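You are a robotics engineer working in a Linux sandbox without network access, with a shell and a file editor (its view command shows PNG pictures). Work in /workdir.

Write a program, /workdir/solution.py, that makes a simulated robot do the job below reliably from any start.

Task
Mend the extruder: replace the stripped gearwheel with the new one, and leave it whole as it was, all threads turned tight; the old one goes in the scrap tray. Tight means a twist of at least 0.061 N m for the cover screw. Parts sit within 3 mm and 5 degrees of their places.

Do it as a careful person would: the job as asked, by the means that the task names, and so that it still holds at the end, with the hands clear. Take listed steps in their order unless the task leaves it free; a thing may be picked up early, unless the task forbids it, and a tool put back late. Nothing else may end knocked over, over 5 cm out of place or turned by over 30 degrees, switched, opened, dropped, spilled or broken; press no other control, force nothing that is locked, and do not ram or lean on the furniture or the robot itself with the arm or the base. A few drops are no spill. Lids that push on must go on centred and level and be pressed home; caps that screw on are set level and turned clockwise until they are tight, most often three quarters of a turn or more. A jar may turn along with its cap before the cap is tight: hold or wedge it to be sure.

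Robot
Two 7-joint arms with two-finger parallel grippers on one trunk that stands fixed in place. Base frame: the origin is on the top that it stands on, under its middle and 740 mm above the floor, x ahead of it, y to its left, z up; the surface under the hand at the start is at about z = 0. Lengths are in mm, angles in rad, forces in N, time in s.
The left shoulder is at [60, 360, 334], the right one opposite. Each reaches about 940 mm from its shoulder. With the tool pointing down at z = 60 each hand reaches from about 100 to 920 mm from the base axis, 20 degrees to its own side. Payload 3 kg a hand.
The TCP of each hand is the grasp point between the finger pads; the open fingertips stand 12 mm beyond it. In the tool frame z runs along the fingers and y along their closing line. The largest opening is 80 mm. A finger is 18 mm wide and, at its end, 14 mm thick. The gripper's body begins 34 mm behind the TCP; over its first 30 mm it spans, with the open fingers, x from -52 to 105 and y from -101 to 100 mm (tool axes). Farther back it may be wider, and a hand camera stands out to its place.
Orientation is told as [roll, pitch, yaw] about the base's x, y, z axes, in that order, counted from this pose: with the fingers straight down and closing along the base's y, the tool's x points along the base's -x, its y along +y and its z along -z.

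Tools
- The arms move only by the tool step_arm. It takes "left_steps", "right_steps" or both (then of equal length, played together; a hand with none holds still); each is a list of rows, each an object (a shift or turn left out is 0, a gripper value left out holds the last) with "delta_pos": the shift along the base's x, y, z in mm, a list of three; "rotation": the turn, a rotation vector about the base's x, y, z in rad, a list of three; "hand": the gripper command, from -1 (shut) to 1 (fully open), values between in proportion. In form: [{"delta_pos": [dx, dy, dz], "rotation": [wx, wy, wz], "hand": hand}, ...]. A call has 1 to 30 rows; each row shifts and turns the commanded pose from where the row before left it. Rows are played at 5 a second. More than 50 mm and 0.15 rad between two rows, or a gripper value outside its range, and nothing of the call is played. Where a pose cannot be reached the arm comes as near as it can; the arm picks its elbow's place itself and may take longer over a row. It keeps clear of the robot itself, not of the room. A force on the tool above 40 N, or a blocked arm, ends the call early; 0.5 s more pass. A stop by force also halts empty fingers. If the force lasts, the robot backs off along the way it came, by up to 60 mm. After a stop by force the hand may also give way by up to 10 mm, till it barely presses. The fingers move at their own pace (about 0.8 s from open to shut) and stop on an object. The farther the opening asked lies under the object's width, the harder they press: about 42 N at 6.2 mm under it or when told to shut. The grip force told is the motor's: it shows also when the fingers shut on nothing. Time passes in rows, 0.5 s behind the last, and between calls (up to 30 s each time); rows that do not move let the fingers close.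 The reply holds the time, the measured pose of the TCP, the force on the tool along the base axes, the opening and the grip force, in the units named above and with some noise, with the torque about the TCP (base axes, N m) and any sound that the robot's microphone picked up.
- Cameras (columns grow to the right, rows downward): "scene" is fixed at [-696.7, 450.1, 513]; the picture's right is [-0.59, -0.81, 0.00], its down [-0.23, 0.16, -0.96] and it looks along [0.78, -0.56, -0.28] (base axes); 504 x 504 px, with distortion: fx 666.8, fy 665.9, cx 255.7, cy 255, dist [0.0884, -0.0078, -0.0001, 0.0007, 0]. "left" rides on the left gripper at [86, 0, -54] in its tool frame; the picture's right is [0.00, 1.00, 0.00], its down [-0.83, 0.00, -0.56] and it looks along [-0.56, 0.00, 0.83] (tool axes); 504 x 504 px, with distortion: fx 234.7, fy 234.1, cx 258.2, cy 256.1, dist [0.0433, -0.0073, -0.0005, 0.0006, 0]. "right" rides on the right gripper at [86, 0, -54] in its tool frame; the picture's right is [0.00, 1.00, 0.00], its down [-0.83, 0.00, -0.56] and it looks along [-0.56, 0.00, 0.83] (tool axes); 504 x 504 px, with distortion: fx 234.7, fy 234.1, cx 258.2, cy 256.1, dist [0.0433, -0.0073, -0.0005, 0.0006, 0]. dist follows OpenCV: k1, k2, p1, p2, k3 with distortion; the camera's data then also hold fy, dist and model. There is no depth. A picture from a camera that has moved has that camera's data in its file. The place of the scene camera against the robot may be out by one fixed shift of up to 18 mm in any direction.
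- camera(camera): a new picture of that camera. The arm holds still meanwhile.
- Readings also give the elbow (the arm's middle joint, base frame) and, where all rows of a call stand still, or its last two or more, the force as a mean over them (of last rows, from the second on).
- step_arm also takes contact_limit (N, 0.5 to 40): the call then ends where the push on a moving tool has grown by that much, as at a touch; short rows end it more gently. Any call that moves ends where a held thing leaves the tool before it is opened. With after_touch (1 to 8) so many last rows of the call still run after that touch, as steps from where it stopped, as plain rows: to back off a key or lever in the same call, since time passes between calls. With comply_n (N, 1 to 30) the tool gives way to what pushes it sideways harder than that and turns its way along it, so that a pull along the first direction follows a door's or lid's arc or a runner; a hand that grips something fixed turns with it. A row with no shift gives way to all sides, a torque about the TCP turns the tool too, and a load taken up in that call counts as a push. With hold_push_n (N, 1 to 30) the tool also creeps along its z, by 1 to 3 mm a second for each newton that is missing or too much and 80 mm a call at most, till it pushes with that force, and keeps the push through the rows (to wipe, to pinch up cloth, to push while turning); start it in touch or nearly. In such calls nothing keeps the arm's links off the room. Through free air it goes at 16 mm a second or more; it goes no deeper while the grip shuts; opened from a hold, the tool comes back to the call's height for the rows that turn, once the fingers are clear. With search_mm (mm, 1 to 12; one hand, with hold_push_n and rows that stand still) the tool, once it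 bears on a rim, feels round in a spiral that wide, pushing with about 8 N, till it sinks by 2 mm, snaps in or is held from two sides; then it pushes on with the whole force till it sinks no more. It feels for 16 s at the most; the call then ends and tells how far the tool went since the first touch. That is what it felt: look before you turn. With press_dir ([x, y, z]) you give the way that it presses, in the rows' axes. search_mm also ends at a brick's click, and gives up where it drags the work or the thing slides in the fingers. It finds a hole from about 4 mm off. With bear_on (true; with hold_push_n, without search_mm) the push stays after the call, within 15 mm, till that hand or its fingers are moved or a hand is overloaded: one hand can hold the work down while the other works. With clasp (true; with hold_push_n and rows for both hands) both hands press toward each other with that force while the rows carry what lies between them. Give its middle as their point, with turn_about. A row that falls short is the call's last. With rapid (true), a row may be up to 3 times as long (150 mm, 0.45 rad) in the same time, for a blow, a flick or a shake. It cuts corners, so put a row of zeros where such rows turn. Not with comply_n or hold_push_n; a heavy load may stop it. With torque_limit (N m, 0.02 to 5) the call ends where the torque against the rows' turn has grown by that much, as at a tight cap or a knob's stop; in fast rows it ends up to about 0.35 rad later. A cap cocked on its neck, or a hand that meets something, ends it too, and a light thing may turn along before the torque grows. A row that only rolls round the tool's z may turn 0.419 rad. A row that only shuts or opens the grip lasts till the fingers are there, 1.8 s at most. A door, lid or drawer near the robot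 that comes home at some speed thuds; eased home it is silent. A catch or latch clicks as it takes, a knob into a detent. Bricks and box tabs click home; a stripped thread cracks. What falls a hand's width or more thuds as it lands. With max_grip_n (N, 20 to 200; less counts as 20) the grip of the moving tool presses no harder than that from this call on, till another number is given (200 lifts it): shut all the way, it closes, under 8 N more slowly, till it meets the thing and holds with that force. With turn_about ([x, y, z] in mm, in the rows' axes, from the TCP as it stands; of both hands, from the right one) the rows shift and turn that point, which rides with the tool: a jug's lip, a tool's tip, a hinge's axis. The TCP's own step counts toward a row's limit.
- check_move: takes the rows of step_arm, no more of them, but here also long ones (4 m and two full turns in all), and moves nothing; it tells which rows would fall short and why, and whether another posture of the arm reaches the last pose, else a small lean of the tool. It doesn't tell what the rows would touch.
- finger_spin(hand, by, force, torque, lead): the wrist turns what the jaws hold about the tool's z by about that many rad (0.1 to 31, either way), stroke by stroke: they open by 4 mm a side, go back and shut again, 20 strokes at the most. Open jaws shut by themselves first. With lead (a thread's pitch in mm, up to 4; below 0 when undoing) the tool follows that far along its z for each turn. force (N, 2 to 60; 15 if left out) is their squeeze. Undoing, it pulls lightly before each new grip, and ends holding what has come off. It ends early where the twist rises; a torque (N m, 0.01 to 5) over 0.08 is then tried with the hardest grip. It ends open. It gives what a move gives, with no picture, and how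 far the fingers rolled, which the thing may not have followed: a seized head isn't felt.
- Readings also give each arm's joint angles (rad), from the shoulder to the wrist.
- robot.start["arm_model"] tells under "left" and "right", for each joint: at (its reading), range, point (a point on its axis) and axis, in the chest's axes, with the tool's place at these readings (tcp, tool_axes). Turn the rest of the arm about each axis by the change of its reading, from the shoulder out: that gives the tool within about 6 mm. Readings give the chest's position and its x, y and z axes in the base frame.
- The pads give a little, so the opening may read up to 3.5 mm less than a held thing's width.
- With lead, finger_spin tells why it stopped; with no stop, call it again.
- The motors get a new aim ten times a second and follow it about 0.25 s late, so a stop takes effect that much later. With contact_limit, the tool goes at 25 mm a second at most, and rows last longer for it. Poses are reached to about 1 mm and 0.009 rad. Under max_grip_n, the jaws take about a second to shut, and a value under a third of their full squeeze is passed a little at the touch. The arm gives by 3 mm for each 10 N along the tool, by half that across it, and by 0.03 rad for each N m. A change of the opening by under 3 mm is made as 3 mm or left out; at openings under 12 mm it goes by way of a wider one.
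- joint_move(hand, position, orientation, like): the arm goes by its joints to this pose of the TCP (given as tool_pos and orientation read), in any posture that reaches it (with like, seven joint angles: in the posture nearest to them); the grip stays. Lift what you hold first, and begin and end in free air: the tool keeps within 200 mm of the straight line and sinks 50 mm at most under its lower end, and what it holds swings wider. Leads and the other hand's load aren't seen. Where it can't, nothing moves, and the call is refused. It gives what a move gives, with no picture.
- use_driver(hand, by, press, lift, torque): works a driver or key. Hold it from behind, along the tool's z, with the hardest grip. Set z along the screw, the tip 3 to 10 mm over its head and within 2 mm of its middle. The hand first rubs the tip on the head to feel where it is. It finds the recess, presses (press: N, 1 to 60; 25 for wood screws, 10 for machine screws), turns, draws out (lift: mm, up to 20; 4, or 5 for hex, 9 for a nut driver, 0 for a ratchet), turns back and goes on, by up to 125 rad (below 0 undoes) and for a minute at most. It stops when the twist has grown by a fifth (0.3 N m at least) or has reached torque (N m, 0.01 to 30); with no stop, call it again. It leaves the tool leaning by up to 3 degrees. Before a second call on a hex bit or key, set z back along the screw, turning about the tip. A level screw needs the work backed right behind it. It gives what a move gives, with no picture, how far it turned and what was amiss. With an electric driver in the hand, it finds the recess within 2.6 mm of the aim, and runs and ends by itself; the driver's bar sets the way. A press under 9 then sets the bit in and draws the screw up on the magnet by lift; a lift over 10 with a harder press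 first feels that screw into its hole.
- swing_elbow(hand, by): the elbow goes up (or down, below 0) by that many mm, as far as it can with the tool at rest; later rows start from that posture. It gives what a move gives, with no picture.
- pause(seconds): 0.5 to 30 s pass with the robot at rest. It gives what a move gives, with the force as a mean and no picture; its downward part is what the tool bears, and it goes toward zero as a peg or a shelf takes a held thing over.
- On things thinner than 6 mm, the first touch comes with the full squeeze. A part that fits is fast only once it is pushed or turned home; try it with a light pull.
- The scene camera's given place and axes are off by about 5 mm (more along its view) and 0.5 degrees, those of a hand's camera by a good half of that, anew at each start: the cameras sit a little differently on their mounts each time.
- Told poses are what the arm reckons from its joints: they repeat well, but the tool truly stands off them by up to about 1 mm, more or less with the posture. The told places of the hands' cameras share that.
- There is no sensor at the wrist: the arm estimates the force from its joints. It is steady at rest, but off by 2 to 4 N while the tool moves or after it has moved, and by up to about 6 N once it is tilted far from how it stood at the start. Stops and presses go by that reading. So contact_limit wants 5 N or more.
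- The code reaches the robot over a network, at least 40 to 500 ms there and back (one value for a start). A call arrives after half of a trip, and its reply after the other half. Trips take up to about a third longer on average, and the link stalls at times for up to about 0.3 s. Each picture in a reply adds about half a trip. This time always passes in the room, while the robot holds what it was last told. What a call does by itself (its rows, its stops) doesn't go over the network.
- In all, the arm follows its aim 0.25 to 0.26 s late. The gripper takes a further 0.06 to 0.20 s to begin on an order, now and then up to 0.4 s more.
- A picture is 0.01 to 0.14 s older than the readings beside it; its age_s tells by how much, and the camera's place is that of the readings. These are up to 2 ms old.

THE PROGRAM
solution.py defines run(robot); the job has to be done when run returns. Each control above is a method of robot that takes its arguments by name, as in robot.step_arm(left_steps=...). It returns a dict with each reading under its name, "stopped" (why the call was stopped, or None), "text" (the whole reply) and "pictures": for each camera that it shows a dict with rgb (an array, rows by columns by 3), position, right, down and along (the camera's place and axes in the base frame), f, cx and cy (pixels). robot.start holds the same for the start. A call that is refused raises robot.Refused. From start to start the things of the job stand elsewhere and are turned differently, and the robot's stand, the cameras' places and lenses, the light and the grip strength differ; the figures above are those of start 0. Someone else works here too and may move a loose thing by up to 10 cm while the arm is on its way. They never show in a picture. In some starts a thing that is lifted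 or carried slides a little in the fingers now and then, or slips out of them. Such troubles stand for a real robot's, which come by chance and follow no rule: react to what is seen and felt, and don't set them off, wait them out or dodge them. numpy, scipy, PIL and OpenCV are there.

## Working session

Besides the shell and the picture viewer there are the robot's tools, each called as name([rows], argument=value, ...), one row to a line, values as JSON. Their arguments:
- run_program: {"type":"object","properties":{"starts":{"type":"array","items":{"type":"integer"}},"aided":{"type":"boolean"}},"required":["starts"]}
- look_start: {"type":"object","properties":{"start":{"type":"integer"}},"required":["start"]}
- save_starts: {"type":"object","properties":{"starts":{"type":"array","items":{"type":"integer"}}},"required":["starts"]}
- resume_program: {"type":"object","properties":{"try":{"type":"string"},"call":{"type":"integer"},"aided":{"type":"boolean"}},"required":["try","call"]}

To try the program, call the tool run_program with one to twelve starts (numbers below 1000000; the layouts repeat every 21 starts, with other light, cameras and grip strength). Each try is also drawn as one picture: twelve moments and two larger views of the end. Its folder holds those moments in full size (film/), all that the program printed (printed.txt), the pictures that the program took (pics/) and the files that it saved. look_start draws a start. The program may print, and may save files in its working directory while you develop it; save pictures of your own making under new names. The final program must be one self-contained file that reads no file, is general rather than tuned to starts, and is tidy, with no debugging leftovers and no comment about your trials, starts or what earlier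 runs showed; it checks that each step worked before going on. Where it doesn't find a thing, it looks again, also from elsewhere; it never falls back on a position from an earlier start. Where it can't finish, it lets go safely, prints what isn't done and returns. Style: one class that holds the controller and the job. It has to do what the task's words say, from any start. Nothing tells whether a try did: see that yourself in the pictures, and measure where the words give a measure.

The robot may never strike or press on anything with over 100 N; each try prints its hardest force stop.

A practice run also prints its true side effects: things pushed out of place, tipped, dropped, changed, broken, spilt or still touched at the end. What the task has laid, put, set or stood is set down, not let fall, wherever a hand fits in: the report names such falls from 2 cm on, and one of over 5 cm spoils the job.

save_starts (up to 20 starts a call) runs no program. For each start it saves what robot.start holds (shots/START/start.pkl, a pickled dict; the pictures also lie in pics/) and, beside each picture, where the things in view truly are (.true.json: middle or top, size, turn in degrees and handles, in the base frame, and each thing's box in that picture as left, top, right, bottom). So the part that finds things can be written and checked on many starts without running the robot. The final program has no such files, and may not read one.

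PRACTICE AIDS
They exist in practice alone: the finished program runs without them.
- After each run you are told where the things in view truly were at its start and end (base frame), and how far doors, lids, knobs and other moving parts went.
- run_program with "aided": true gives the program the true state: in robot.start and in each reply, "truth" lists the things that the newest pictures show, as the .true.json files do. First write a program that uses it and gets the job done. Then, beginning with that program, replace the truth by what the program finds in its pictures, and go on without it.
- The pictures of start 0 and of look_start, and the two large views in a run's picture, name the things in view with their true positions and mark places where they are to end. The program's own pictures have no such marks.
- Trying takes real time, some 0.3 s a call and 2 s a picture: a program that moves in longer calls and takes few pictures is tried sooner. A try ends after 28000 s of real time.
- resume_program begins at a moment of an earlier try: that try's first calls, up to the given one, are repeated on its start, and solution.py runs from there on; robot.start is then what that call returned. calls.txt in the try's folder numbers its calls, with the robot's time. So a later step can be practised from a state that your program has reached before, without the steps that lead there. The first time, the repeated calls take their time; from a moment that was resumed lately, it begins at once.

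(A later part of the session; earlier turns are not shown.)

```bash
cd /workdir && sed -n 1,420p src/job.py
```

```text
    # ------------------------------------------------------------------ looking about

    def look_at(self, point, yaw=None, tilt=0.3, distance=135):
        """A picture of the point from a clear side, as near as may be to this yaw and tilt of the hand."""
        options = grid(np.arange(-4.8, 0.5, 0.2), np.arange(-0.2, 0.7, 0.2), distance * np.array([1, 1.25, 1.6, 2.1]))
        frames = turned(options[:, 0], options[:, 1]) @ FINGERS_DOWN
        cameras = point - options[:, 2:] * (frames @ CAMERA_AXIS)
        sight = point + np.arange(35, 135, 10)[:, None, None] * unit(cameras - point)
        hidden = self.gaps(sight, self.obstacles).min(0) < 12
        costs = (4 * np.abs(options[:, 0] - (self.aim[3] if yaw is None else yaw)) + 15 * np.abs(options[:, 1] - tilt)
                 + 12 * options[:, 2] / distance + 25 * hidden)
        self.approach(np.c_[cameras - frames @ CAMERA_PLACE, options[:, :2]], costs)
        return self.picture()

    def other_side(self):
        """A yaw from which a thing looks different than from this one."""
        return self.aim[3] + (1.6 if self.aim[3] < -2 else -1.6)

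    def survey(self, poses=OVERVIEWS):
        """Picture the bench from above, and note what has to be kept clear of."""
        self.overviews = [self.picture() for pose in poses if self.travel(np.array(pose, float))]
        require(len(self.overviews) > 1, "the bench could not be looked over")
        self.note_surroundings()

    def look_for(self, shape, place, note, tilt=0.3):
        """Look closely at a thing, or else search the bench for it, and note its place. Tells whether it was found."""
        for attempt in range(4):
            if attempt % 2:
                self.survey(OVERVIEWS if attempt == 1 else OVERVIEWS + MORE_OVERVIEWS)
                origin, axes = self.search(self.overviews, shape, place[0][2], FLAT, place[0]) or place
                place = origin, axes @ turned(np.pi * (axes[:, 0] @ place[1][:, 0] < 0))
                note(place)
            picture = self.look_at(place[0] + shape.top * UP, -1.5 * attempt if attempt else None, tilt)
            found, seen = self.fit([self.past_load(picture)], shape.edges, place, reach=10)
            if seen[0] > 0.6:
                note(found)
                return True
        return False

    def note_surroundings(self):
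        for name, colour in (("red driver", RED), ("blue driver", BLUE)):
            spot = self.find_driver(self.overviews, colour)
            if spot is not None:
                self.obstacles[name] = (np.r_[spot, 112], np.eye(3), np.array([0, 0, 30]), 12.5)
                self.obstacles[name + " socket"] = (np.r_[spot, 40], np.eye(3), np.array([0, 0, 40]), 9)
        foot = self.find_leaflet(self.overviews)
        if foot is not None:
            axes = turned(foot[1], 0.47)
            self.obstacles["leaflet"] = (np.r_[foot[0], 0] + axes @ [30, 0, 150], axes, np.array([30, 218, 150]), 0)
        tray = self.search(self.overviews, TRAY, TRAY_TOP)
        if tray is not None:
            self.note_tray(tray)

    def note_tray(self, place):
        self.tray = place
        self.obstacles["tray"] = (place[0] - 13 * UP, place[1], np.array([42, 35, 5]), 8)

    def note_extruder(self, place):
        self.extruder = origin, axes = place
        self.obstacles["base plate"] = (origin - 76 * UP, axes, np.array([65, 50, 3]), 0)
        self.obstacles["body"] = (origin - 51 * UP, axes, np.array([35, 22, 26]), 0)
        self.obstacles["shaft"] = (self.seat() + 19 * UP, axes, np.array([0, 0, 9]), 4)
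        for index, screw in enumerate(SCREWS):
            self.obstacles[f"post {index}"] = (origin + axes @ screw - 22 * UP, axes, np.array([0, 0, 7]), 5.5)

    def note_cover(self, place):
        self.cover = origin, axes = place
        self.obstacles["cover"] = (origin - 7.5 * axes[:, 2], axes, np.array([33, 18, 5.5]), 2)
        self.obstacles["screws"] = (origin + 5 * axes[:, 2], axes, np.array([27, 0, 0.5]), 4.3)

    def note_closed(self, place):
        self.note_extruder(place)
        self.note_cover(place)

    def note_gear(self, name, place):
        self.gears[name] = origin, axes = place
        self.obstacles[name] = (disc(place), axes, np.zeros(3), 13.5)
        self.obstacles[name + " shaft"] = (origin + 16 * axes[:, 2], axes, np.array([0, 0, 12]), 4)

    def seat(self):
        """Where the end of a gearwheel's stub belongs."""
        return self.extruder[0] + self.extruder[1] @ BUSH - 7 * UP

    def find_extruder(self):
        """Find the closed extruder, and learn from all sides of it how the camera sits on the hand."""
        self.obstacles["unseen"] = (np.array([350, -300, 0]), np.eye(3), np.array([500, 700, 280]), 0)
        self.survey()
        if not {"red driver", "leaflet", "tray"} <= set(self.obstacles):
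            self.survey(MORE_OVERVIEWS + OVERVIEWS)
        del self.obstacles["unseen"]
        for _ in range(3):
            place = self.search(self.overviews, COVER, COVER_TOP)
            if place is not None:
                self.note_closed(place)
                pictures = [self.look_at(place[0], yaw, tilt) for yaw, tilt in ALL_SIDES]
                place, seen = self.fit_either_way(pictures, COVER.edges, place, reach=16)
                if np.median(seen) > 0.55:
                    place, _ = self.fit(pictures + self.overviews, COVER.edges, place, reach=14, calibrate=True)
                    self.note_closed(place)
                    self.mount_slack = np.zeros(6)
                    self.note_surroundings()
                    require(self.tray is not None, "the scrap tray was not found")
                    return
            self.survey(MORE_OVERVIEWS + OVERVIEWS)
        raise RuntimeError("the extruder was not found")

    # ------------------------------------------------------------------ picking up and setting down

    def lost_load(self):
        return self.held is not None and self.width < self.held_width - 5

    def load_weight(self):
        return -self.call("pause", seconds=0.5)["left_contact_force"][2]

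    def hold(self, place, points, widths):
        """Shut the fingers on the thing at this place, which has these points. Tells whether they have it."""
        self.held_width = self.grip(0)
        if not widths[0] < self.held_width < widths[1]:
            return False
        self.held_points = points
        self.note_held(place)
        return True

    def in_hand(self, place):
        """A place, told in the tool frame."""
        frame = self.measured_frame()
        return (place[0] - self.measured()[:3]) @ frame, frame.T @ place[1]

    def note_held(self, place):
        self.held = self.in_hand(place)
        self.load = self.held_points @ self.held[1].T + self.held[0]

    def held_place(self):
        frame = self.measured_frame()
        return self.measured()[:3] + frame @ self.held[0], frame @ self.held[1]

    def release(self, rise=31):
        """Open the fingers as far as they were before they shut, and draw them up."""
        self.grip(self.last_opening)
        self.held, self.load = None, NO_POINTS
        self.move(raised(self.aim, rise), step=7)

    def held_heading(self):
        """The heading at which the held thing is set without a turn of the hand."""
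        return self.aim[3] - heading(self.held[1].T @ FINGERS_DOWN)

    def poses_to_set(self, origins, headings):
        """Hand poses that would put the held thing at these origins and headings, as upright as the hand can lean."""
        hand = self.held[1].T @ FINGERS_DOWN
        tilt = np.clip(np.arctan2(-hand[2, 0], hand[2, 2]), -0.44, 0.75)
        poses = hand_poses(np.atleast_2d(origins), np.atleast_1d(headings) + heading(hand), tilt)
        poses[:, :3] -= tool_frame(poses) @ self.held[0]
        return poses

    def poses_to_rest(self, spots, headings):
        """The same, with the held thing's lowest point as high as the spots."""
        poses = self.poses_to_set(spots, headings)
        poses[:, 2] = spots[:, 2] - (self.load @ tool_frame(poses[0])[2]).min()
        return poses

    def lower(self, pose, beyond=0.0, slow_from=0.0):
        """Go down to the pose and beyond it, till something is touched. Returns the height left above the pose."""
        stopped = self.aim[2] > pose[2] + slow_from + 1 and self.move(raised(pose, slow_from), step=5, contact_limit=8)
        if slow_from and not stopped:
            self.move(raised(pose, -beyond), step=1, contact_limit=6)
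        return self.measured()[2] - pose[2]

    def feel_home(self, pose, depth, spread, tries):
        """Lower the held thing at one likely spot round the pose after another, till it goes in and is pressed home.

        It lies depth mm high where it misses. spread tells how far off it may be, ahead of the hand and to its side.
        """
        spots = grid(np.arange(-4, 4.1, 0.2), np.arange(-4, 4.1, 0.2), [0])
        chance = np.exp(-0.5 * length(spots[:, :2] / spread) ** 2)
        spots = spots @ turned(pose[3]).T
        for _ in range(tries):
            target = pose + np.r_[spots[chance.argmax()], 0, 0]
            if not self.move(raised(target, depth + 4), step=4, contact_limit=8):
                self.settle()
            left = self.lower(target, 2, depth + 4)
            if left < depth - 1.2:
                self.move(raised(target, -6), step=1, contact_limit=10)
            if self.lost_load() or self.measured()[2] < pose[2] + 0.4 * depth:
                return not self.lost_load()
            away = length(spots[:, :2] + pose[:2] - self.measured()[:2])
            chance *= 1 - 0.9 * np.exp(-(away / 0.9) ** 4)
            if left < 5:  # part of the way in, so the spot is close by
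                chance *= 0.1 + np.exp(-(away / 1.5) ** 2)
            chance *= 1 - 0.3 * np.exp(-(length(spots[:, :2] + pose[:2] - target[:2]) / 0.5) ** 2)
            self.move(np.r_[self.aim[:2], pose[2] + depth + 4, pose[3:]], step=4)
        return False

    def free_spots(self, size):
        """Hand poses that would rest the held thing on a bare patch of that size, and what speaks against each."""
        headings = heading(self.extruder[1]) + np.arange(8) * np.pi / 4
        spots = grid(np.arange(30, 400, 8), np.arange(-450, 20, 8), [0], headings)
        usable = (self.gaps(spots[:, :3], self.obstacles) > 30) & (length(spots[:, :2] - LEFT_SHOULDER[:2]) > 390)
        spots, headings = spots[usable, :3], spots[usable, 3]
        poses = self.poses_to_rest(spots, headings)
        footprints = grid(*np.linspace(-0.5, 0.5, 7) * np.c_[[*size]], [0]) @ turned(headings).transpose(0, 2, 1)
        free = on_map(self.bare_bench(self.overviews), spots[:, None] + 0.85 * footprints).min(1)
        room = self.robot_clearance(poses, SHOULDER_ANGLES)
        costs = (length((spots - self.aim[:3])[:, :2]) / 18 - 4 * np.log(free.clip(1, 20)) + 200 * (free < 1)
                 + (60 - room).clip(0) / 6)
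        for name, wanted in ((NEW, 120), ("leaflet", 90), ("red driver socket", 100), ("blue driver socket", 100)):
            costs += (wanted - self.gaps(spots, {name})).clip(0) / 5
        best = np.argsort(costs + 1000 * (room < 4))[:2000]
        best = best[self.gaps(spots[best, None] + footprints[best], self.obstacles).min(1) > 10]
        return poses[best], costs[best]

    def set_aside(self, size, see_held):
        """Set the held thing down on a free spot of the bench. Returns its place, or None if the hand has lost it."""
        poses, costs = self.free_spots(size)
        next_grips = poses * [1, 1, 1, 1, -1] + [0, 0, 0, 0, 0.3]
        costs += 15 * (self.clearance(next_grips, (), SHOULDER_ANGLES) < 4)
        for tries_left in (2, 1, 0):
            pose = self.approach(poses, costs, 24, ())
            if self.lost_load():
                return None
            require(pose is not None, "there is no free place to set it down")
            see_held()
            below = self.held_place()[0] * [1, 1, 0]
            on_something = self.lower(self.poses_to_rest(below[None], self.held_heading())[0], 8, 12) > 2.8
            if self.lost_load():
                return None
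            if not (on_something and tries_left):
                break
            costs += 100 * (length((poses - pose)[:, :2]) < 50)
            self.move(raised(self.aim, 24), step=6)
        place = self.held_place()
        self.release()
        return place

    # ------------------------------------------------------------------ the screws

    def see_closed_extruder(self):
        shape = COVER._replace(edges=cover_edges(self.lifts))
        require(self.look_for(shape, self.extruder, self.note_closed), "the closed extruder was not found")

    def see_screws(self):
        """Look at the screws from the side, and note how far each stands above its seat."""
        sides = heading(self.extruder[1]) + np.pi * np.arange(-2.5, 2)
        sides = sides[(sides > -4.4) & (sides < 0.6)]
        for _ in range(2):
            pictures = [self.look_at(self.extruder[0], sides[np.abs(sides - self.aim[3]).argmin()], -0.1)]
            place, seen = self.fit(pictures, cover_edges(self.lifts), self.extruder)
            if seen[0] > 0.55:
                break
            self.see_closed_extruder()
        self.note_closed(place)
        lifts = self.screw_lifts(pictures, place)
        self.lifts = np.where(lifts > 3.3, SCREW_TRAVEL, lifts.clip(0))

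    def screw_grip(self, index):
        return self.extruder[0] + self.extruder[1] @ SCREWS[index] + SCREW_GRIP * UP

    def stroke_ends(self, spot, shoulders=None):
        """The two hand poses at the ends of the longest clear turn of the fingers round this spot."""
        poses = np.array([[*spot, yaw, 0.0] for yaw in np.arange(-5.4, 0.8, 0.05)])
        if shoulders is None:
            self.turn_right_shoulder(poses)
        clear = np.minimum(*(self.clearance(raised(poses, height), ON_COVER, shoulders) for height in (0, 22))) > 4
        ends = np.flatnonzero(np.diff(np.r_[False, clear, False])).reshape(-1, 2)
        return poses[ends[np.diff(ends).argmax()] - [0, 1]] if len(ends) else poses[[0, 0]]

    def hover_over_screw(self, index, way):
        """Go to just above a screw. Returns the ends of a stroke that undoes it, or, with a way of -1, does it up."""
        self.set_opening(SCREW_OPENING)
        for _ in range(14):
            first, last = self.stroke_ends(self.screw_grip(index))[::way]
            require(abs(last[3] - first[3]) > 0.3, "there is no room to turn a cover screw")
            if not self.travel(raised(first, 22), [first, last]):
                continue
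            place = self.confirm(cover_edges(self.lifts), self.extruder)
            if place is None:
                self.see_closed_extruder()
                if length(self.screw_grip(index) - first[:3]) > 3 or not self.travel(raised(first, 22)):
                    continue
            self.note_closed(place or self.extruder)
            first[:3] = last[:3] = self.screw_grip(index)
            return first, last
        raise RuntimeError("a cover screw is out of reach")

    def turn_screw(self, index, turns):
        """Turn a screw with the fingers, stroke by stroke; turns above zero undo it.

        Tells whether, having been done up, it then stood a test of its twist.
        """
        first, last = self.hover_over_screw(index, 1 if turns > 0 else -1)
        strokes = int(np.ceil(2 * np.pi * turns / (last[3] - first[3])))
        last[3] = first[3] + 2 * np.pi * turns / strokes
        heights = self.lifts[index] + PITCH * turns * np.arange(strokes + 1) / strokes
        starts, ends = heights.clip(0, SCREW_TRAVEL), heights[1:].clip(0, SCREW_TRAVEL + 1)
        plan = [(start, end, {}) for start, end in zip(starts, ends)]
        why = None
        if turns < 0 and self.lifts[index] < SEATED:
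            plan += [(0, 0, {"torque_limit": TEST_TWIST})] * 3
        self.move(raised(first, 14), step=5)
        if self.lower(raised(first, heights[0])) < 2:
            for start, end, test in plan:
                self.move(raised(first, start), step=52)
                if not 4.5 < self.grip(0) < 10:
                    break
                why = self.move(raised(last, end), step=26 if test else 52, **test)
                self.grip(SCREW_OPENING)
                self.lifts[index] = min(end, SCREW_TRAVEL)
                if why:
                    break
        self.release(first[2] + 22 - self.aim[2])
        return "torque" in (why or "")

    def undo_screws(self):
        for index in (0, 1):
            for _ in range(4):
                self.turn_screw(index, (SCREW_TRAVEL - self.lifts[index]) / PITCH + 2)
                self.see_screws()
                if self.lifts[index] == SCREW_TRAVEL:
                    break
            else:
                raise RuntimeError("a cover screw did not come undone")

    def tighten_screws(self):
        """Run both screws down, then turn on till the fingers slip on their heads, and test the twist."""
        for index in (0, 1):
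            for _ in range(4):
                self.turn_screw(index, -self.lifts[index] / PITCH - 1)
                self.see_screws()
                if self.lifts[index] < SEATED:
                    break
            else:
                raise RuntimeError("a cover screw did not go down")
        tight = [any(self.turn_screw(index, -self.lifts[index] / PITCH - 1) for _ in range(3)) for index in (1, 0)]
        self.see_screws()
        require(all(tight) and self.lifts.max() < SEATED, "a cover screw could not be shown to be tight")

    # ------------------------------------------------------------------ the cover

    @staticmethod
    def cover_grasps(place, options):
        """Hand poses for two edges of the cover, from rows of offset along it, turn from its heading, and tilt."""
        origin, axes = place
        offset, turn, tilt = options.T
        lines = turned(turn)[:, :, 1] @ axes.T
        points = origin - 4 * axes[:, 2] + offset[:, None] * axes[:, 0]
        poses = hand_poses(points, np.arctan2(-lines[:, 0], lines[:, 1]), tilt)
        poses[:, 2] = np.maximum(poses[:, 2] + 4 - COVER_GRIP, 1.2) + finger_depth(tilt)
        return poses

    def grip_cover(self, also_at=None):
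        """Take the cover by its sides or ends, so that it can be set level, here and at a second place.

        Tells whether the hand has it.
        """
        axes = self.cover[1]
        level, tilts = axes[2, 2] > UPRIGHT, np.arange(-0.4, 0.75, 0.1)
        ways = [(1, 40, grid([0, -8, 8], [0, np.pi], tilts)), (0, 70, grid([0], [-np.pi / 2, np.pi / 2], tilts))]
        ways.sort(key=lambda way: (max(abs(axes[2, way[0]]), 0.25), way[0] != self.across))
        for across, size, options in ways:
            if abs(axes[2, across]) > 0.72:
                continue
            self.set_opening(min(size + 16, 80))
            grasps = self.cover_grasps(self.cover, options)
            needed = options[:, 2] - np.arctan2(turned(grasps[:, 3])[:, :, 0] @ axes[:, 2], axes[2, 2])
            costs = (np.abs(options) @ [0.3, 0, 15 if level else 3] + overtilt(needed)
                     + 12 * (self.clearance(grasps, ["cover", "screws"], SHOULDER_ANGLES) < 1.5))
            later = self.cover_grasps(also_at, options) if level and also_at is not None else None
            pose = self.approach(grasps, costs, 28, ["cover", "screws", "base plate", "tray"], later)
            if pose is None:
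                continue
            place = self.confirm(cover_edges(self.lifts), self.cover) if level else self.cover
            if place is None:
                return False
            self.note_cover(place)
            pose = self.cover_grasps(place, options)[length(grasps - pose).argmin()]
            self.move(raised(pose, 25), step=5)
            left = self.lower(pose)
            if 1.5 < left < 8.5:  # a finger stands on something beside the cover
                self.move(raised(self.aim, 1.5))
            if left < 8.5 and self.hold(self.squared(place, across), COVER_POINTS, (size - 4, size + 5)):
                del self.obstacles["cover"], self.obstacles["screws"]
                return True
            self.failed.append(pose)
            self.release()
        return False

    def squared(self, place, across):
        """The place of a thing once the fingers have centred it and set this axis of it along their closing line."""
        (origin, axes), line = place, self.measured_frame()[:, 1]
        turn = Rotation.from_rotvec(np.cross(axes[:, across], line) * np.sign(axes[:, across] @ line))
        return origin - (origin - self.measured()[:3]) @ line * line, turn.as_matrix() @ axes

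    def see_held_cover(self):
        """Measure how the cover sits in the fingers, and tell by how much it has sunk in them.

        A large slide is believed only if it fits far better than a small one.
        """
        pictures, (origin, axes) = [self.picture()], self.held_place()
        near, near_seen = self.fit(pictures, COVER.edges, (origin, axes), [1, 1, 0.4, 0.02, 0.02, 0.01], 6)
        fits = [self.fit(pictures, COVER.edges, (origin - drop * UP, axes), [3, 3, 3, 0.08, 0.08, 0.03], 11)
                for drop in ((0, 6, 12) if near_seen[0] < 0.55 else (0,))]
        slid, slid_seen = max(fits, key=lambda fit: fit[1][0])
        if slid_seen[0] > max(near_seen[0] + 0.12, 0.35):
            self.note_held(slid)
        elif near_seen[0] > 0.15:
            self.note_held(near)
        return origin[2] - self.held_place()[0][2]

    def seat_cover(self):
        """From just above the extruder, put the held cover on. Tells whether it went on; if not, it stays held."""
        pose = self.poses_to_set(self.extruder[0], heading(self.extruder[1]))[0]
        self.move(raised(pose, 20), step=5)
        if not self.feel_home(pose, 5, (1.0, 0.9), 14):
            self.move(raised(pose, 28), step=6)
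            return False
        self.lifts = np.full(2, SCREW_TRAVEL)
        self.note_cover(self.extruder)
        self.release(pose[2] + 32 - self.aim[2])
        return True
```

```bash
cd /workdir && sed -n 421,810p src/job.py
```

```text
    def make_reachable(self):
        """Where the arm cannot work on both screws, shift the extruder a little, clear of the things round it."""
        origin, axes = self.extruder
        yaws = np.arange(-4.8, 0.4, 0.2)

        def room(shift):
            spots = [np.tile(self.screw_grip(index) + shift, (len(yaws), 1)) for index in (0, 1)]
            return min(np.median(self.robot_clearance(hand_poses(spot, yaws, 0), SHOULDER_ANGLES)) for spot in spots)

        if room(0) < 10:
            plate = box_surface((-65, 65, -50, 50, -76, -75), 10) @ axes.T + origin
            others = set(self.obstacles) - {"base plate", *ON_COVER}
            shifts = [shift for shift in grid(np.arange(-36, 37, 4), np.arange(-36, 37, 4), [0])
                      if length(shift) < 40 and self.gaps(plate + shift, others).min() > 4]
            self.shift_extruder((origin + max(shifts, key=room, default=0), axes))

    def shift_extruder(self, place):
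        """Carry the closed extruder by its cover, just above the bench, to this place. Tells whether it is there."""
        for tries_left in (3, 2, 1, 0):
            off, turn = place[0] - self.extruder[0], wrap(heading(place[1]) - heading(self.extruder[1]))
            there = length(off) < 2.5 and abs(turn) < 0.07
            if there or length(off) > 48 or not tries_left:
                return there
            if self.grip_cover(place):
                start = self.aim
                end = np.r_[place[0] + turned(turn) @ (start[:3] - self.cover[0]), start[3] + turn, start[4]]
                if self.play([*between(start, raised(start, 7), 2), *between(raised(start, 7), raised(end, 7), 4)]):
                    self.failed.append(start)
                self.move(np.r_[self.aim[:2], end[2], self.aim[3:]], step=1)
                origin, axes = self.held_place()
                self.note_closed((np.r_[origin[:2], COVER_TOP], turned(heading(axes))))
                self.release()
            self.see_closed_extruder()

    def put_back_extruder(self):
        require(self.shift_extruder(self.home), "the extruder could not be set where it stood")

    def lift_off_cover(self):
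        """Take the cover off the extruder. Tells whether it came away alone and well held; if not, it is put back."""
        if not self.grip_cover():
            self.see_closed_extruder()
            require(self.grip_cover(), "the cover could not be gripped")
        pose, self.across = self.aim, int(self.width < 55)
        stuck = any(self.move(raised(pose, height), step=step, contact_limit=13) or self.load_weight() > HEAVY
                    for height, step in ((12, 1.2), (28, 5)))
        if stuck and not self.lost_load():
            self.move(pose, step=1.2, contact_limit=25)
            self.note_cover(self.extruder)
            self.release()
            return False
        self.lifts = np.zeros(2)
        sunk = self.see_held_cover()
        return self.lost_load() or not (sunk > COVER_SLIDE and self.seat_cover())

    def see_cover(self, place):
        """Look from two sides for the loose cover about this place, and note how it lies. Tells whether it is there."""
        self.note_cover(place)
        origin, axes = place
        if axes[2, 2] > 0.9:
            pictures = [self.look_at(origin), self.look_at(origin, self.other_side(), 0.1)]
        else:
            facing = (np.arctan2(-axes[1, 2], -axes[0, 2]) + 5.3) % (2 * np.pi) - 5.3
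            pictures = [self.look_at(origin, facing + aside, tilt) for aside, tilt in ((-0.4, 0.2), (0.4, -0.2))]
        self.lifts = np.full(2, SCREW_TRAVEL * (origin[2] > COVER_TOP - 5))  # the extruder's posts push the screws up
        place, seen = self.fit_either_way(pictures, cover_edges(self.lifts), place, LOOSE, 12)
        if seen.mean() > 0.6:
            self.note_cover(place)
        return seen.mean() > 0.6

    def find_cover(self):
        """Find the loose cover where it was set down, or else wherever it has got to."""
        last_seen = self.cover[0]
        if self.see_cover(self.cover):
            return
        for poses in (OVERVIEWS, OVERVIEWS + MORE_OVERVIEWS):
            self.survey(poses)
            for height in (COVER_LEGS + 2, COVER_TOP + 5, 35, 62):
                place = self.search(self.overviews, COVER, height, LOOSE, last_seen)
                if place is not None and self.see_cover(place):
                    return
        raise RuntimeError("the cover was not found with its top showing")

    def pick_up_cover(self, also_at=None):
        """Fetch the loose cover; where it sinks in the fingers, set it down and take it anew.

        Tells whether it lay level and is held deep, as it must be to be put on.
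        """
        for _ in range(6):
            self.find_cover()
            if not self.grip_cover(also_at):
                continue
            pose, (origin, axes) = self.aim, self.cover
            self.move(raised(pose, 28), step=6)
            self.lifts = np.zeros(2)
            if self.see_held_cover() < COVER_SLIDE and not self.lost_load():
                return axes[2, 2] > UPRIGHT and origin[2] - pose[2] + finger_depth(pose[4]) > COVER_GRIP - COVER_SLIDE
            if not self.lost_load():
                self.lower(pose)
            self.note_cover(self.cover)
            self.release()
        raise RuntimeError("the cover could not be picked up")

    def lay_cover_aside(self):
        """Set the held cover down on a free spot; if it slips out of the fingers, fetch it again."""
        for _ in range(4):
            place = self.set_aside((70, 60), self.see_held_cover)
            if place is not None:
                return self.note_cover((np.r_[place[0][:2], COVER_LEGS], turned(heading(place[1]))))
            origin, axes = self.held_place()
            self.release(15)
            over_body = (np.abs((origin - self.extruder[0]) @ self.extruder[1])[:2] < [30, 18]).all()
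            self.note_cover((np.r_[origin[:2], COVER_TOP + 3 if over_body else COVER_LEGS], turned(heading(axes))))
            self.pick_up_cover()
        raise RuntimeError("the cover kept slipping out of the fingers")

    def take_off_cover(self):
        for _ in range(7):
            self.undo_screws()
            self.survey()
            self.first_overviews = self.overviews
            self.note_gear(NEW, (np.r_[self.gear_spots(None)[0][:2], 0], np.eye(3)))
            if self.lift_off_cover():
                break
        else:
            raise RuntimeError("the cover did not come off")
        self.lay_cover_aside()

    def put_on_cover(self):
        for _ in range(5):
            self.see_open_extruder(OPEN_EXTRUDER)
            origin, axes = self.extruder
            well_held = self.pick_up_cover(self.extruder)
            if well_held and self.approach(self.poses_to_set(origin, heading(axes)), 0, 28, ON_COVER) is not None:
                self.see_held_cover()
                if self.seat_cover():
                    del self.obstacles[NEW], self.obstacles[NEW + " shaft"]
                    return
            self.lay_cover_aside()
            self.fit_new_gear()
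        raise RuntimeError("the cover did not go on")

    # ------------------------------------------------------------------ the gearwheels

    def see_open_extruder(self, shape):
        require(self.look_for(shape, self.extruder, self.note_extruder, 0.5), "the open extruder was not found")

    def gear_spots(self, last_seen):
        """Points at which the pictures of the bench suggest a gearwheel, the likeliest first."""
        colours, shown = self.bench_maps(self.overviews, lambda image: colourfulness(image, 1.5), 15.0)
        score = self.roundness(self.overviews) - (mean_where(colours, shown) - 0.3).clip(0, 0.3)
        if last_seen is not None:
            score += 6 * self.changes(self.first_overviews, self.overviews).clip(0, 0.1)
            score -= length(BENCH - last_seen[:2]) / 1000
        points = np.dstack([BENCH, np.full(BENCH.shape[:2], DISC_MIDDLE)])
        score[self.gaps(points, {"cover", "red driver socket", "blue driver socket", "leaflet", "body"}) < 6] = -1
        return [np.r_[spot, DISC_MIDDLE] for spot in peaks(score, -0.9, 7)]

    def see_gear(self, name, point):
        """Look from above and aslant for this gearwheel near the point, and note it. Tells whether it is there."""
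        pictures = []
        for side in (None, self.other_side()):
            pictures += [self.look_at(point, side, 0.6), self.look_at(point, tilt=-0.1)]
            place, score = self.gear_near(pictures, point)
            if not GEAR_HINT < score < GEAR_PLAIN:
                break
        least = GEAR_SEEN - 0.12 * self.is_seated(place)
        if score < least or (self.brownness(pictures, place) > 0.19) != (name == OLD):
            return False
        self.note_gear(name, place)
        self.gear_pictures = pictures
        return True

    def find_gear(self, name):
        """Find a gearwheel where it was seen last, or else wherever it has got to."""
        last_seen = disc(self.gears[name])
        if name in self.obstacles and self.see_gear(name, last_seen):
            return
        for poses in [OVERVIEWS, OVERVIEWS + MORE_OVERVIEWS] * 2:
            self.survey(poses)
            spots = self.gear_spots(last_seen)
            spots.insert(2, self.seat() + 15 * UP)
            for point in spots:
                self.note_gear(name, gear_place(point, np.eye(3)))
                if self.see_gear(name, point):
                    return
        raise RuntimeError(f"the {name} was not found")

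    def gear_grasps(self, place, options):
        """Hand poses for the rim of a gearwheel, from rows of yaw, tilt and offset ahead of the hand."""
        origin, axes = place
        yaw, tilt, offset = options.T
        if axes[2, 2] > UPRIGHT:
            height = 8.5 - 2.5 * np.abs(tilt).clip(0, 0.6) + finger_depth(tilt) - DISC_MIDDLE
            reach = (5 * np.sin(tilt) + offset)[:, None] * turned(yaw)[:, :, 0] + height[:, None] * UP
            return hand_poses(disc(place) + reach, yaw, tilt)
        poses = hand_poses(disc(place) + 8 * turned(yaw, tilt)[:, :, 2], yaw, tilt)
        poses[:, 2] = np.maximum(poses[:, 2], origin[2] + (GEAR_POINTS @ axes[2]).min() + 2 + finger_depth(tilt))
        return poses

    def gear_grasp_options(self, axes, close_to):
        """Rows of yaw, tilt and offset for taking a gearwheel so that it can be stood upright, and their costs."""
        tilts = np.arange(-0.5, 0.85, 0.1)
        if axes[2, 2] > UPRIGHT:
            options = grid(np.arange(-5.4, 0.8, 0.1), tilts, [0, -4, 4])
            at_seat = self.gear_grasps((self.seat(), np.eye(3)), options[::3])
            room = self.clearance(at_seat, close_to, SHOULDER_ANGLES).reshape(-1, len(tilts)).max(0)
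            return options, np.abs(options) @ [0, 10, 0.6] + 30 * np.isin(options[:, 1], tilts[room < 4])
        options = grid(heading(axes) + np.arange(40) * np.pi / 20, tilts, [0])
        aside = options[:, 0] - heading(axes)
        needed = options[:, 1] - np.arccos(axes[2, 2]) * np.sign(np.cos(aside))
        return options, (3 * np.abs(options[:, 1]) + 15 * np.abs(np.sin(aside))
                         + np.where(np.abs(np.sin(aside)) < 0.35, overtilt(needed), 60))

    def grip_gear(self, name):
        """Take a gearwheel by its rim and lift it. Tells whether the hand has it."""
        place, close_to = self.gears[name], [name, name + " shaft", *ON_GEAR]
        upness = place[1][2, 2]
        self.set_opening(GEAR_OPENING if upness > UPRIGHT else GEAR_OPENING + 6)
        options, costs = self.gear_grasp_options(place[1], close_to)
        grasps = self.gear_grasps(place, options)
        pose = self.approach(grasps, costs, 28, close_to)
        if pose is None:
            return False
        picture = self.picture()
        axis, lean_slack = (UP, 0) if upness > 0.996 else (place[1][:, 2], 0.05)
        if self.fit_gear([picture], disc(place), axis, [1, 1, 0, 0, 0, 0])[1] < GEAR_HINT:
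            return False
        place, _ = self.fit_gear(self.gear_pictures + [picture], disc(place), axis, [1, 1, 1] + [lean_slack] * 3)
        pose = self.gear_grasps(place, options[None, length(grasps - pose).argmin()])[0]
        left = self.lower(pose)
        hand, axes = turned(self.measured()[3]), place[1]
        middle = disc(place) - (disc(place) - self.measured()[:3]) @ hand[:, 1] * hand[:, 1]
        if abs(axes[:, 2] @ hand[:, 1]) < 0.35:  # the fingers set it square
            axes = turned(heading(hand), np.arctan2(axes[:, 2] @ hand[:, 0], axes[2, 2]))
        if left > 2.5 or not self.hold(gear_place(middle, axes), GEAR_POINTS, (18, 35)):
            self.failed.append(pose)
            self.release()
            return False
        del self.obstacles[name], self.obstacles[name + " shaft"]
        self.first_sight = self.sight_held_gear()
        self.gripped = self.held
        self.move(raised(self.aim, 10), step=3, contact_limit=12)
        self.move(raised(pose, 38 if place[0][2] > 30 else 24), step=6)
        return True

    def sight_held_gear(self):
        """How the gearwheel shows in the fingers, as told by gear_sitting, or None if it does not show well."""
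        held, frame = self.held_place(), self.measured_frame()
        place, score = self.fit_gear([self.picture()], disc(held), held[1][:, 2], [2.5, 0.4, 2.5, 0, 0.15, 0], frame)
        return gear_sitting(self.in_hand(place)) if score > GEAR_SEEN else None

    def see_held_gear(self):
        """Tell whether the gearwheel has slid in the fingers since they shut, and allow for it.

        A slide is believed only if it shows both against the grip as it was meant and as it was first seen.
        """
        sight = self.sight_held_gear()
        if sight is None or self.first_sight is None:
            return False
        changes = sight - [gear_sitting(self.gripped), self.first_sight]
        sizes = np.maximum(np.abs(changes[:, :2] @ [0.57, 0.82]) / 0.9, np.abs(wrap(changes[:, 2])) / 0.07)
        slid = sizes.min() > 1
        x, z, lean = changes[sizes.argmin()] * slid
        self.held = gear_place(disc(self.gripped) + [x, 0, z], turned(0.0, lean) @ self.gripped[1])
        self.note_held(self.held_place())
        return slid

    def let_go_of_gear(self, name):
        """After a gearwheel has left the fingers by itself: note about where, and get the hand clear."""
        self.gears[name] = self.held_place()
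        self.release(10)

    def in_tray(self, name):
        middle = (self.obstacles[name][0] - self.tray[0]) @ self.tray[1]
        return box_distance(middle + 10 * UP, np.array([44, 37, 10])) < 0

    def put_in_tray(self):
        """Set the held gearwheel down in the middle of the scrap tray."""
        for _ in range(3):
            headings = heading(self.tray[1]) + np.arange(0, 2 * np.pi, 0.2)
            spots = np.tile(self.tray[0] - TRAY_DEPTH * UP, (len(headings), 1))
            pose = self.approach(self.poses_to_rest(spots, headings), 0, 50, ["tray"])
            if self.lost_load():
                return self.let_go_of_gear(OLD)
            place = None if pose is None else self.confirm(TRAY.edges, self.tray)
            if place is not None:
                self.see_held_gear()
                floor = place[0] - TRAY_DEPTH * UP
                self.lower(self.poses_to_rest(floor[None], self.held_heading())[0], 6, 10)
                self.note_gear(OLD, self.held_place())
                return self.release(45)
            self.look_for(TRAY, self.tray, self.note_tray)
        raise RuntimeError("the scrap tray could not be reached")

    def scrap_old_gear(self):
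        self.see_open_extruder(OPEN_EXTRUDER)
        self.note_gear(OLD, (self.seat(), np.eye(3)))
        for _ in range(7):
            self.find_gear(OLD)
            if self.in_tray(OLD):
                return
            if self.grip_gear(OLD):
                self.put_in_tray()
        raise RuntimeError("the stripped gearwheel did not get into the tray")

    def insert_gear(self):
        """Put the held gearwheel's stub into the bush. Tells whether it went home; the hand still holds it."""
        headings = np.arange(0, 2 * np.pi, 0.1)
        poses = self.poses_to_set(np.tile(self.seat(), (len(headings), 1)), headings)
        costs = np.abs(poses[:, 3] + np.pi / 2)
        for _ in range(3):
            pose = self.approach(poses, costs, 38, ON_GEAR)
            if pose is None:
                return False
            place = self.confirm(EMPTY_EXTRUDER.edges, self.extruder)
            if place is not None:
                break
            costs += 10 * (np.abs(poses[:, 3] - pose[3]) < 1)
        else:
            return False
        self.note_extruder(place)
        slid = self.see_held_gear()
        pose = self.poses_to_set(self.seat(), self.held_heading())[0]
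        self.move(raised(pose, 34), step=5)
        if self.feel_home(pose, 7, (1.4 if slid else 0.9, 0.7), 10):
            return True
        self.move(raised(pose, 38), step=6)
        return False

    def fit_new_gear(self):
        for _ in range(12):
            self.see_open_extruder(OPEN_EXTRUDER if self.is_seated(self.gears[NEW]) else EMPTY_EXTRUDER)
            self.find_gear(NEW)
            if self.is_seated(self.gears[NEW]):
                return
            upright = self.gears[NEW][1][2, 2] > UPRIGHT
            if not self.grip_gear(NEW):
                continue
            if upright and self.insert_gear():
                self.note_gear(NEW, self.held_place())
                self.release(38)
            elif self.lost_load() or (place := self.set_aside((50, 50), self.see_held_gear)) is None:
                self.let_go_of_gear(NEW)
            else:
                self.note_gear(NEW, place)
        raise RuntimeError("the new gearwheel did not go in")

    def is_seated(self, place):
        return length(place[0] - self.seat()) < 3.5 and place[1][2, 2] > 0.99

    # ------------------------------------------------------------------ the job

    def prepare(self):
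        lift = (450 - self.state["right_tool_pos"][2]) / 6
        self.call("step_arm", right_steps=[{"delta_pos": [0, 0, lift]}] * 6)
        self.move(np.r_[self.aim[:2], 380, self.aim[3:]])
        require(any(self.park_right_arm(angle) for angle in SHOULDER_ANGLES), "the right arm could not be parked")
        self.find_extruder()
        self.home = self.extruder
        self.make_reachable()

    def withdraw(self):
        """Set down whatever is still in the hand, and take the hand clear."""
        if self.held is not None:
            with contextlib.suppress(RuntimeError):
                self.set_aside((70, 60), lambda: None)
        if self.held is not None:
            if not self.lost_load():
                self.lower(raised(self.aim, 12 - self.aim[2]))
            self.release()
        if not self.travel(np.r_[OPEN_AIR, self.aim[3], 0]):
            self.move(raised(self.aim, 40), contact_limit=10)

    def run(self):
        steps = [("finding the extruder", self.prepare),
                 ("taking off the cover", self.take_off_cover),
                 ("scrapping the stripped gearwheel", self.scrap_old_gear),
                 ("fitting the new gearwheel", self.fit_new_gear),
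                 ("putting on the cover", self.put_on_cover),
                 ("tightening the screws", self.tighten_screws),
                 ("setting the extruder back in its place", self.put_back_extruder)]
        try:
            while steps:
                steps[0][1]()
                steps.pop(0)
            print("The extruder is mended.")
        except Exception as trouble:  # whatever it is, the hand must let go and get clear
            print(f"Stopped, as {trouble}. Not done: {', '.join(name for name, _ in steps)}.")
        self.withdraw()
```

```bash
cd /workdir && cat src/plan.py src/motion.py
```

```text
    # ------------------------------------------------------------------ keeping clear

    @staticmethod
    def arm_balls(poses):
        """Balls round the hand and wrist at each pose, and how much reach and wrist turn is left there."""
        frames = tool_frame(poses)
        along = frames[:, :, 2]
        span = poses[:, :3] - 207 * along - LEFT_SHOULDER
        elbow = 0.44 * span + np.sqrt(np.maximum(326 ** 2 - (0.44 * (length(span) - 80)) ** 2, 3600))[:, None] * UP
        inward = elbow - span
        inward = unit(inward - (inward * along).sum(1)[:, None] * along)
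        wrist = LEFT_SHOULDER + span + 88 * inward
        across = 32 * np.cross(along, inward)
        balls = np.concatenate([HAND_BALLS[:, :3] @ frames.transpose(0, 2, 1) + poses[:, None, :3],
                                (wrist + across)[:, None], (wrist - across)[:, None]], 1)
        roll = np.arctan2((inward * frames[:, :, 1]).sum(1), (inward * frames[:, :, 0]).sum(1))
        upright_roll = poses[:, 3] - np.arctan2(span[:, 1], span[:, 0])
        roll = upright_roll + wrap(roll - upright_roll)
        spare = np.minimum(718 - length(wrist - LEFT_SHOULDER), 100 * np.minimum(1.9 - roll, roll + 3.6))
        return balls, np.r_[HAND_BALLS[:, 3], 61, 61], spare

    def robot_clearance(self, poses, shoulders=None):
        """For each pose, the gap from the arm to the rest of the robot and to its own limits."""
        balls, radii, gap = self.arm_balls(poses)
        top = RIGHT_BASE + 334 * UP
        lobes = [turned(angle)[:, 1] for angle in shoulders or self.state["right_joint angles"][:1]]
        shoulder = [(segment_distance(balls, top + 62 * lobe, top - 79 * lobe) - 70 - radii).min(1) for lobe in lobes]
        posts = [(segment_distance(balls, foot, foot + height * UP) - radius - radii).min(1)
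                 for foot, height, radius in ((RIGHT_BASE, 107, 101), (RIGHT_BASE, 334, 60), (0 * UP, 900, 45))]
        refusals = [length((poses - pose) * POSE_SCALE) - 10 for pose in self.refused]
        return np.min([gap, np.max(shoulder, 0), *posts, *refusals], 0)

    def clearance(self, poses, close_to=None, shoulders=None):
        """For each pose, the least gap round the arm, up to 30 mm.

        With close_to, the hand is at its work: what it holds does not count, and the fingers may come
        as close as they like to the bench and to the obstacles named.
        """
        poses = np.atleast_2d(poses)
        fingers = self.finger_points + [0, self.opening / 2, 0]
        load = self.load if close_to is None else NO_POINTS
        points = np.vstack([self.body_points, fingers, fingers * [1, -1, 1], load])
        points = np.float32(points @ tool_frame(poses).transpose(0, 2, 1) + poses[:, None, :3])
        body = points[:, :len(self.body_points)]
        gap = np.min([self.robot_clearance(poses, shoulders), body[..., 2].min(1) - 4,
                      points[..., 2].min(1) + (0 if close_to is None else 30)], 0).clip(max=30)
        balls, radii, _ = self.arm_balls(poses)
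        for name, (centre, axes, half, rounding) in self.obstacles.items():
            gaps = box_distance((balls - centre) @ axes, half) - rounding - radii
            gap = np.minimum(gap, gaps[:, WRIST_BALLS:].min(1))
            near = (gaps.min(1) < gap + 60) & (gap > -5)
            local = ((body if name in (close_to or ()) else points)[near] - np.float32(centre)) @ np.float32(axes)
            gap[near] = np.minimum(gap[near], box_distance(local, np.float32(half)).min(1) - rounding)
        return gap

    def gaps(self, points, names):
        """How far each point is from the nearest of these obstacles."""
        boxes = [box for name, box in self.obstacles.items() if name in names]
        gaps = [box_distance((points - centre) @ axes, half) - rounding for centre, axes, half, rounding in boxes]
        return np.min(gaps, 0) if gaps else np.full(points.shape[:-1], np.inf)

    def route(self, goal):
        """Corners of a clear way from the hand to the goal, or None."""
        ends = np.array([self.aim, goal])
        at_ends = self.clearance(ends)

        def clear(start, end):
            poses = between(start, end, 7)
            wanted = np.minimum(0.8 * at_ends, at_ends) - 0.5 + 0.06 * length((poses[:, None] - ends) * POSE_SCALE)
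            wanted = wanted.min(1).clip(max=14)
            return all((self.clearance(poses[i::4]) >= wanted[i::4]).all() for i in range(min(4, len(poses))))

        if clear(*ends):
            return [goal]
        for height in ends[:, 2].max() + np.r_[0:32:8, 32:200:25]:
            path = [self.aim, *(np.r_[end[:2], height, end[3:]] for end in ends), goal]
            if all(clear(a, b) for a, b in zip(path, path[1:])):
                return path[1:]
        path = self.winding_route(ends, clear)
        if path is None:
            return None
        corners, at = [], 0
        while at < len(path) - 1:
            at = next(i for i in range(len(path) - 1, at, -1) if i == at + 1 or clear(path[at], path[i]))
            corners.append(path[at])
        return corners

    def winding_route(self, ends, clear):
        """Grow two trees of clear moves from the ends till they meet. Returns the poses on that way, or None."""
        def nearest(tree, pose):
            return min(tree, key=lambda branch: length((branch[-1] - pose) * POSE_SCALE))

        low, high = [0, -520, 60, -5.0, ends[:, 4].min() - 0.3], [420, 50, 380, 0.5, ends[:, 4].max() + 0.3]
        trees = [[[end]] for end in ends]  # a branch lists its poses from the root
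        for attempt in range(1200):
            tree, other = trees[attempt % 2], trees[1 - attempt % 2]
            target = self.random.uniform(low, high)
            if attempt % 8 < 4:
                tip = tree[self.random.integers(len(tree))][-1]
                target = raised(tip, 15) + self.random.normal(0, 15, 5) / POSE_SCALE
            branch = nearest(tree, target)
            target = between(branch[-1], target, 60)[0]
            if clear(branch[-1], target):
                tree.append(branch + [target])
                twin = nearest(other, target)
                if clear(target, twin[-1]):
                    return (tree[-1] + twin[::-1])[::-1 if attempt % 2 else 1]
        return None

    def paced(self, corners):
        """Poses for the rows along a way: short rows where there is little room, and a rest at the end."""
        poses = []
        for start, end in zip([self.aim, *corners], corners):
            fine = between(start, end, 3)
            longest = min(13, int(0.145 * len(fine) / max(length((end - start)[3:]), 1e-6)))
            strides = np.clip(self.clearance(fine) / 2, 2, longest).astype(int)
            at = -1
            while at < len(fine) - 1:
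                at = min(at + strides[at + 1:at + 1 + longest].min(), len(fine) - 1)
                poses.append(fine[at])
        return poses + poses[-1:]

    def first_refused(self, poses):
        """The index of the first of these poses, taken in turn, that the arm would not get to, or None."""
        report = self.robot.check_move(left_steps=self.rows(poses)[0]).get("left hand would fall short")
        row = re.search(r"row (\d+)", report or "")
        return int(row.group(1)) - 1 if row else None

    def travel(self, goal, then=()):
        """Go to the goal round all obstacles, provided that the arm could go on through the poses in then."""
        self.turn_right_shoulder(np.array([goal, *then]))
        for _ in range(4):
            corners = self.route(goal) if self.clearance(goal)[0] > 0 else None
            if corners is None:
                return False
            path = np.array([self.aim, *corners, *then])
            spacing = max(35, length(np.diff(path, axis=0) * POSE_SCALE).sum() / max(30 - len(path), 1))
            legs = [between(a, b, spacing) for a, b in zip(path, path[1:])]
            checked = np.vstack(legs)[:30]
            refused = self.first_refused(checked)
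            if refused is not None:
                self.refused.append(checked[refused])
                if refused >= sum(len(leg) for leg in legs[:len(corners)]) - 1:
                    return False
                continue
            why = self.play(self.paced(corners))
            if why is None:
                self.settle()
                return True
            if self.lost_load():
                return False
            self.refused.append(between(self.aim, goal, 25)[0])
        return False

    def turn_right_shoulder(self, poses):
        """Turn the right arm's wide shoulder out of the way of the left arm at these poses."""
        def room(shoulders=None):
            return self.robot_clearance(poses, shoulders).clip(-5, 12).mean()

        best = max(SHOULDER_ANGLES, key=lambda angle: room([angle]))
        if room([best]) > room() + 0.7:
            if self.robot_clearance(self.aim[None], [best])[0] < 15 or not self.park_right_arm(best):
                corners = self.route(np.r_[OPEN_AIR, self.aim[3:]])
                if corners and self.play(self.paced(corners)) is None:
                    self.park_right_arm(best)

    def approach(self, poses, costs, rise=0.0, close_to=None, later=None):
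        """Go to rise mm above the best of these poses that there is room for. Returns that pose, or None.

        later holds, for each pose, one at the extruder that the hand will have to take afterwards.
        """
        gaps = self.clearance(poses, close_to, SHOULDER_ANGLES)
        for height in (0, rise) if later is not None else ():
            gaps = np.minimum(gaps, self.clearance(raised(later, height), ON_COVER, SHOULDER_ANGLES))
        for height, near in ((rise / 2, close_to), (rise, None)) if rise else ():
            fit = gaps > 1.5
            gaps[fit] = np.minimum(gaps[fit], self.clearance(raised(poses[fit], height), near, SHOULDER_ANGLES))
        scores = np.where(gaps > 1.5, 6 * np.log(gaps.clip(1, 16)) - costs, -np.inf)
        for pose in self.failed:
            scores -= 8 * (length((poses - pose) * POSE_SCALE) < 50)
        for _ in range(8):
            best = poses[scores.argmax()]
            if scores.max() == -np.inf or self.lost_load():
                break
            then = [best] if rise else []
            if later is not None and length((later[scores.argmax()] - best) * POSE_SCALE) < 70:
                then.append(later[scores.argmax()])
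            if self.travel(raised(best, rise), then):
                return best
            scores[length((poses - best) * POSE_SCALE) < 25] = -np.inf
            scores += 0.12 * self.robot_clearance(poses, SHOULDER_ANGLES).clip(max=30)
        return None

    # ------------------------------------------------------------------ the arms

    def call(self, name, **arguments):
        reply = getattr(self.robot, name)(**arguments)
        if "left_tool_pos" in reply:
            self.state = reply
        return reply

    @property
    def width(self):
        return self.state["left_gripper_width"]

    def measured(self):
        """The hand's pose as read, with the yaw counted on from the commanded one."""
        _, tilt, yaw = self.state["left_orientation"]
        return np.array([*self.state["left_tool_pos"], self.aim[3] + wrap(yaw - self.aim[3]), tilt])

    def measured_frame(self):
        return Rotation.from_euler("xyz", self.state["left_orientation"]).as_matrix() @ FINGERS_DOWN

    def distances_to(self, poses):
        off = poses - self.measured()
        return length(np.c_[off[:, :3], wrap(off[:, 3:])] * POSE_SCALE)

    def rows(self, poses):
        """One row for each pose, from the commanded one on, and the poses as they will be commanded."""
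        rows, aims = [], []
        pose, frame = self.aim, self.aim_frame
        for wanted in poses:
            shift = np.round(wanted[:3] - pose[:3], 1)  # the arm takes tenths of a mm
            turn = Rotation.from_matrix(tool_frame(wanted) @ frame.T).as_rotvec()
            pose, frame = np.r_[pose[:3] + shift, wanted[3:]], tool_frame(wanted)
            rows.append({"delta_pos": shift.tolist(), "rotation": turn.tolist()})
            aims.append(pose)
        return rows, np.array(aims)

    def play(self, poses, **options):
        """Go through the poses, a row each. Returns None, or why the move ended early."""
        for first in range(0, len(poses), 30):
            rows, aims = self.rows(poses[first:first + 30])
            reply = self.call("step_arm", left_steps=rows, **options)
            why = reply["stopped"] or next((key for key in reply if "out of reach" in key), None)
            if why is None and self.distances_to(aims)[-1] < 20:
                self.aim, self.aim_frame = aims[-1], tool_frame(aims[-1])
                continue
            why = why or "the hand fell short"
            line = np.vstack([between(a, b, 0.1) for a, b in zip([self.aim, *aims], aims)])
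            self.aim = line[self.distances_to(line).argmin()]
            self.aim_frame = tool_frame(self.aim)
            if "row's line" not in why:
                self.aim, self.aim_frame = self.measured(), self.measured_frame()
            return why
        return None

    def move(self, goal, step=15, **options):
        """Go straight to the pose."""
        return self.play(between(self.aim, goal, step), **options)

    def settle(self):
        """After a move through free air: follow any drift of the arm's own aim from the one reckoned here."""
        self.aim = self.aim + 0.4 * (self.measured() - self.aim) * [1, 1, 1, 0, 0]

    def grip(self, opening):
        self.call("step_arm", left_steps=[{"hand": opening / 40 - 1}])
        self.opening, self.last_opening = opening or self.width + 2, opening or self.last_opening
        return self.width

    def set_opening(self, opening):
        """Set the empty fingers to this opening; if they meet something on the way, do it higher up."""
        before = self.opening
        for _ in range(3):
            if self.grip(opening) < opening + 3:
                return
            self.grip(before)
            self.move(raised(self.aim, 20), step=7)
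        raise RuntimeError("something stays between the fingers")

    def park_right_arm(self, shoulder):
        """Stretch the right arm out to its side, high up, with its first joint at this angle."""
        model = self.robot.start["arm_model"]["right"]
        joints = [shoulder, -0.3, -1.57 - shoulder, 1.6, 0.0, 1.4, -0.8]
        tcp, axes = np.array(model["tcp"]), np.array(model["tool_axes"]).T
        for i in reversed(range(7)):
            turn = Rotation.from_rotvec(unit(np.array(model["axis"][i])) * (joints[i] - model["at"][i])).as_matrix()
            tcp, axes = model["point"][i] + turn @ (tcp - model["point"][i]), turn @ axes
        try:
            self.call("joint_move", hand="right", position=(tcp + self.robot.start["chest position"]).tolist(),
                      orientation=Rotation.from_matrix(axes @ FINGERS_DOWN).as_euler("xyz").tolist(), like=joints)
        except self.robot.Refused:
            return False
        self.aim, self.aim_frame = self.measured(), self.measured_frame()
        return True
```

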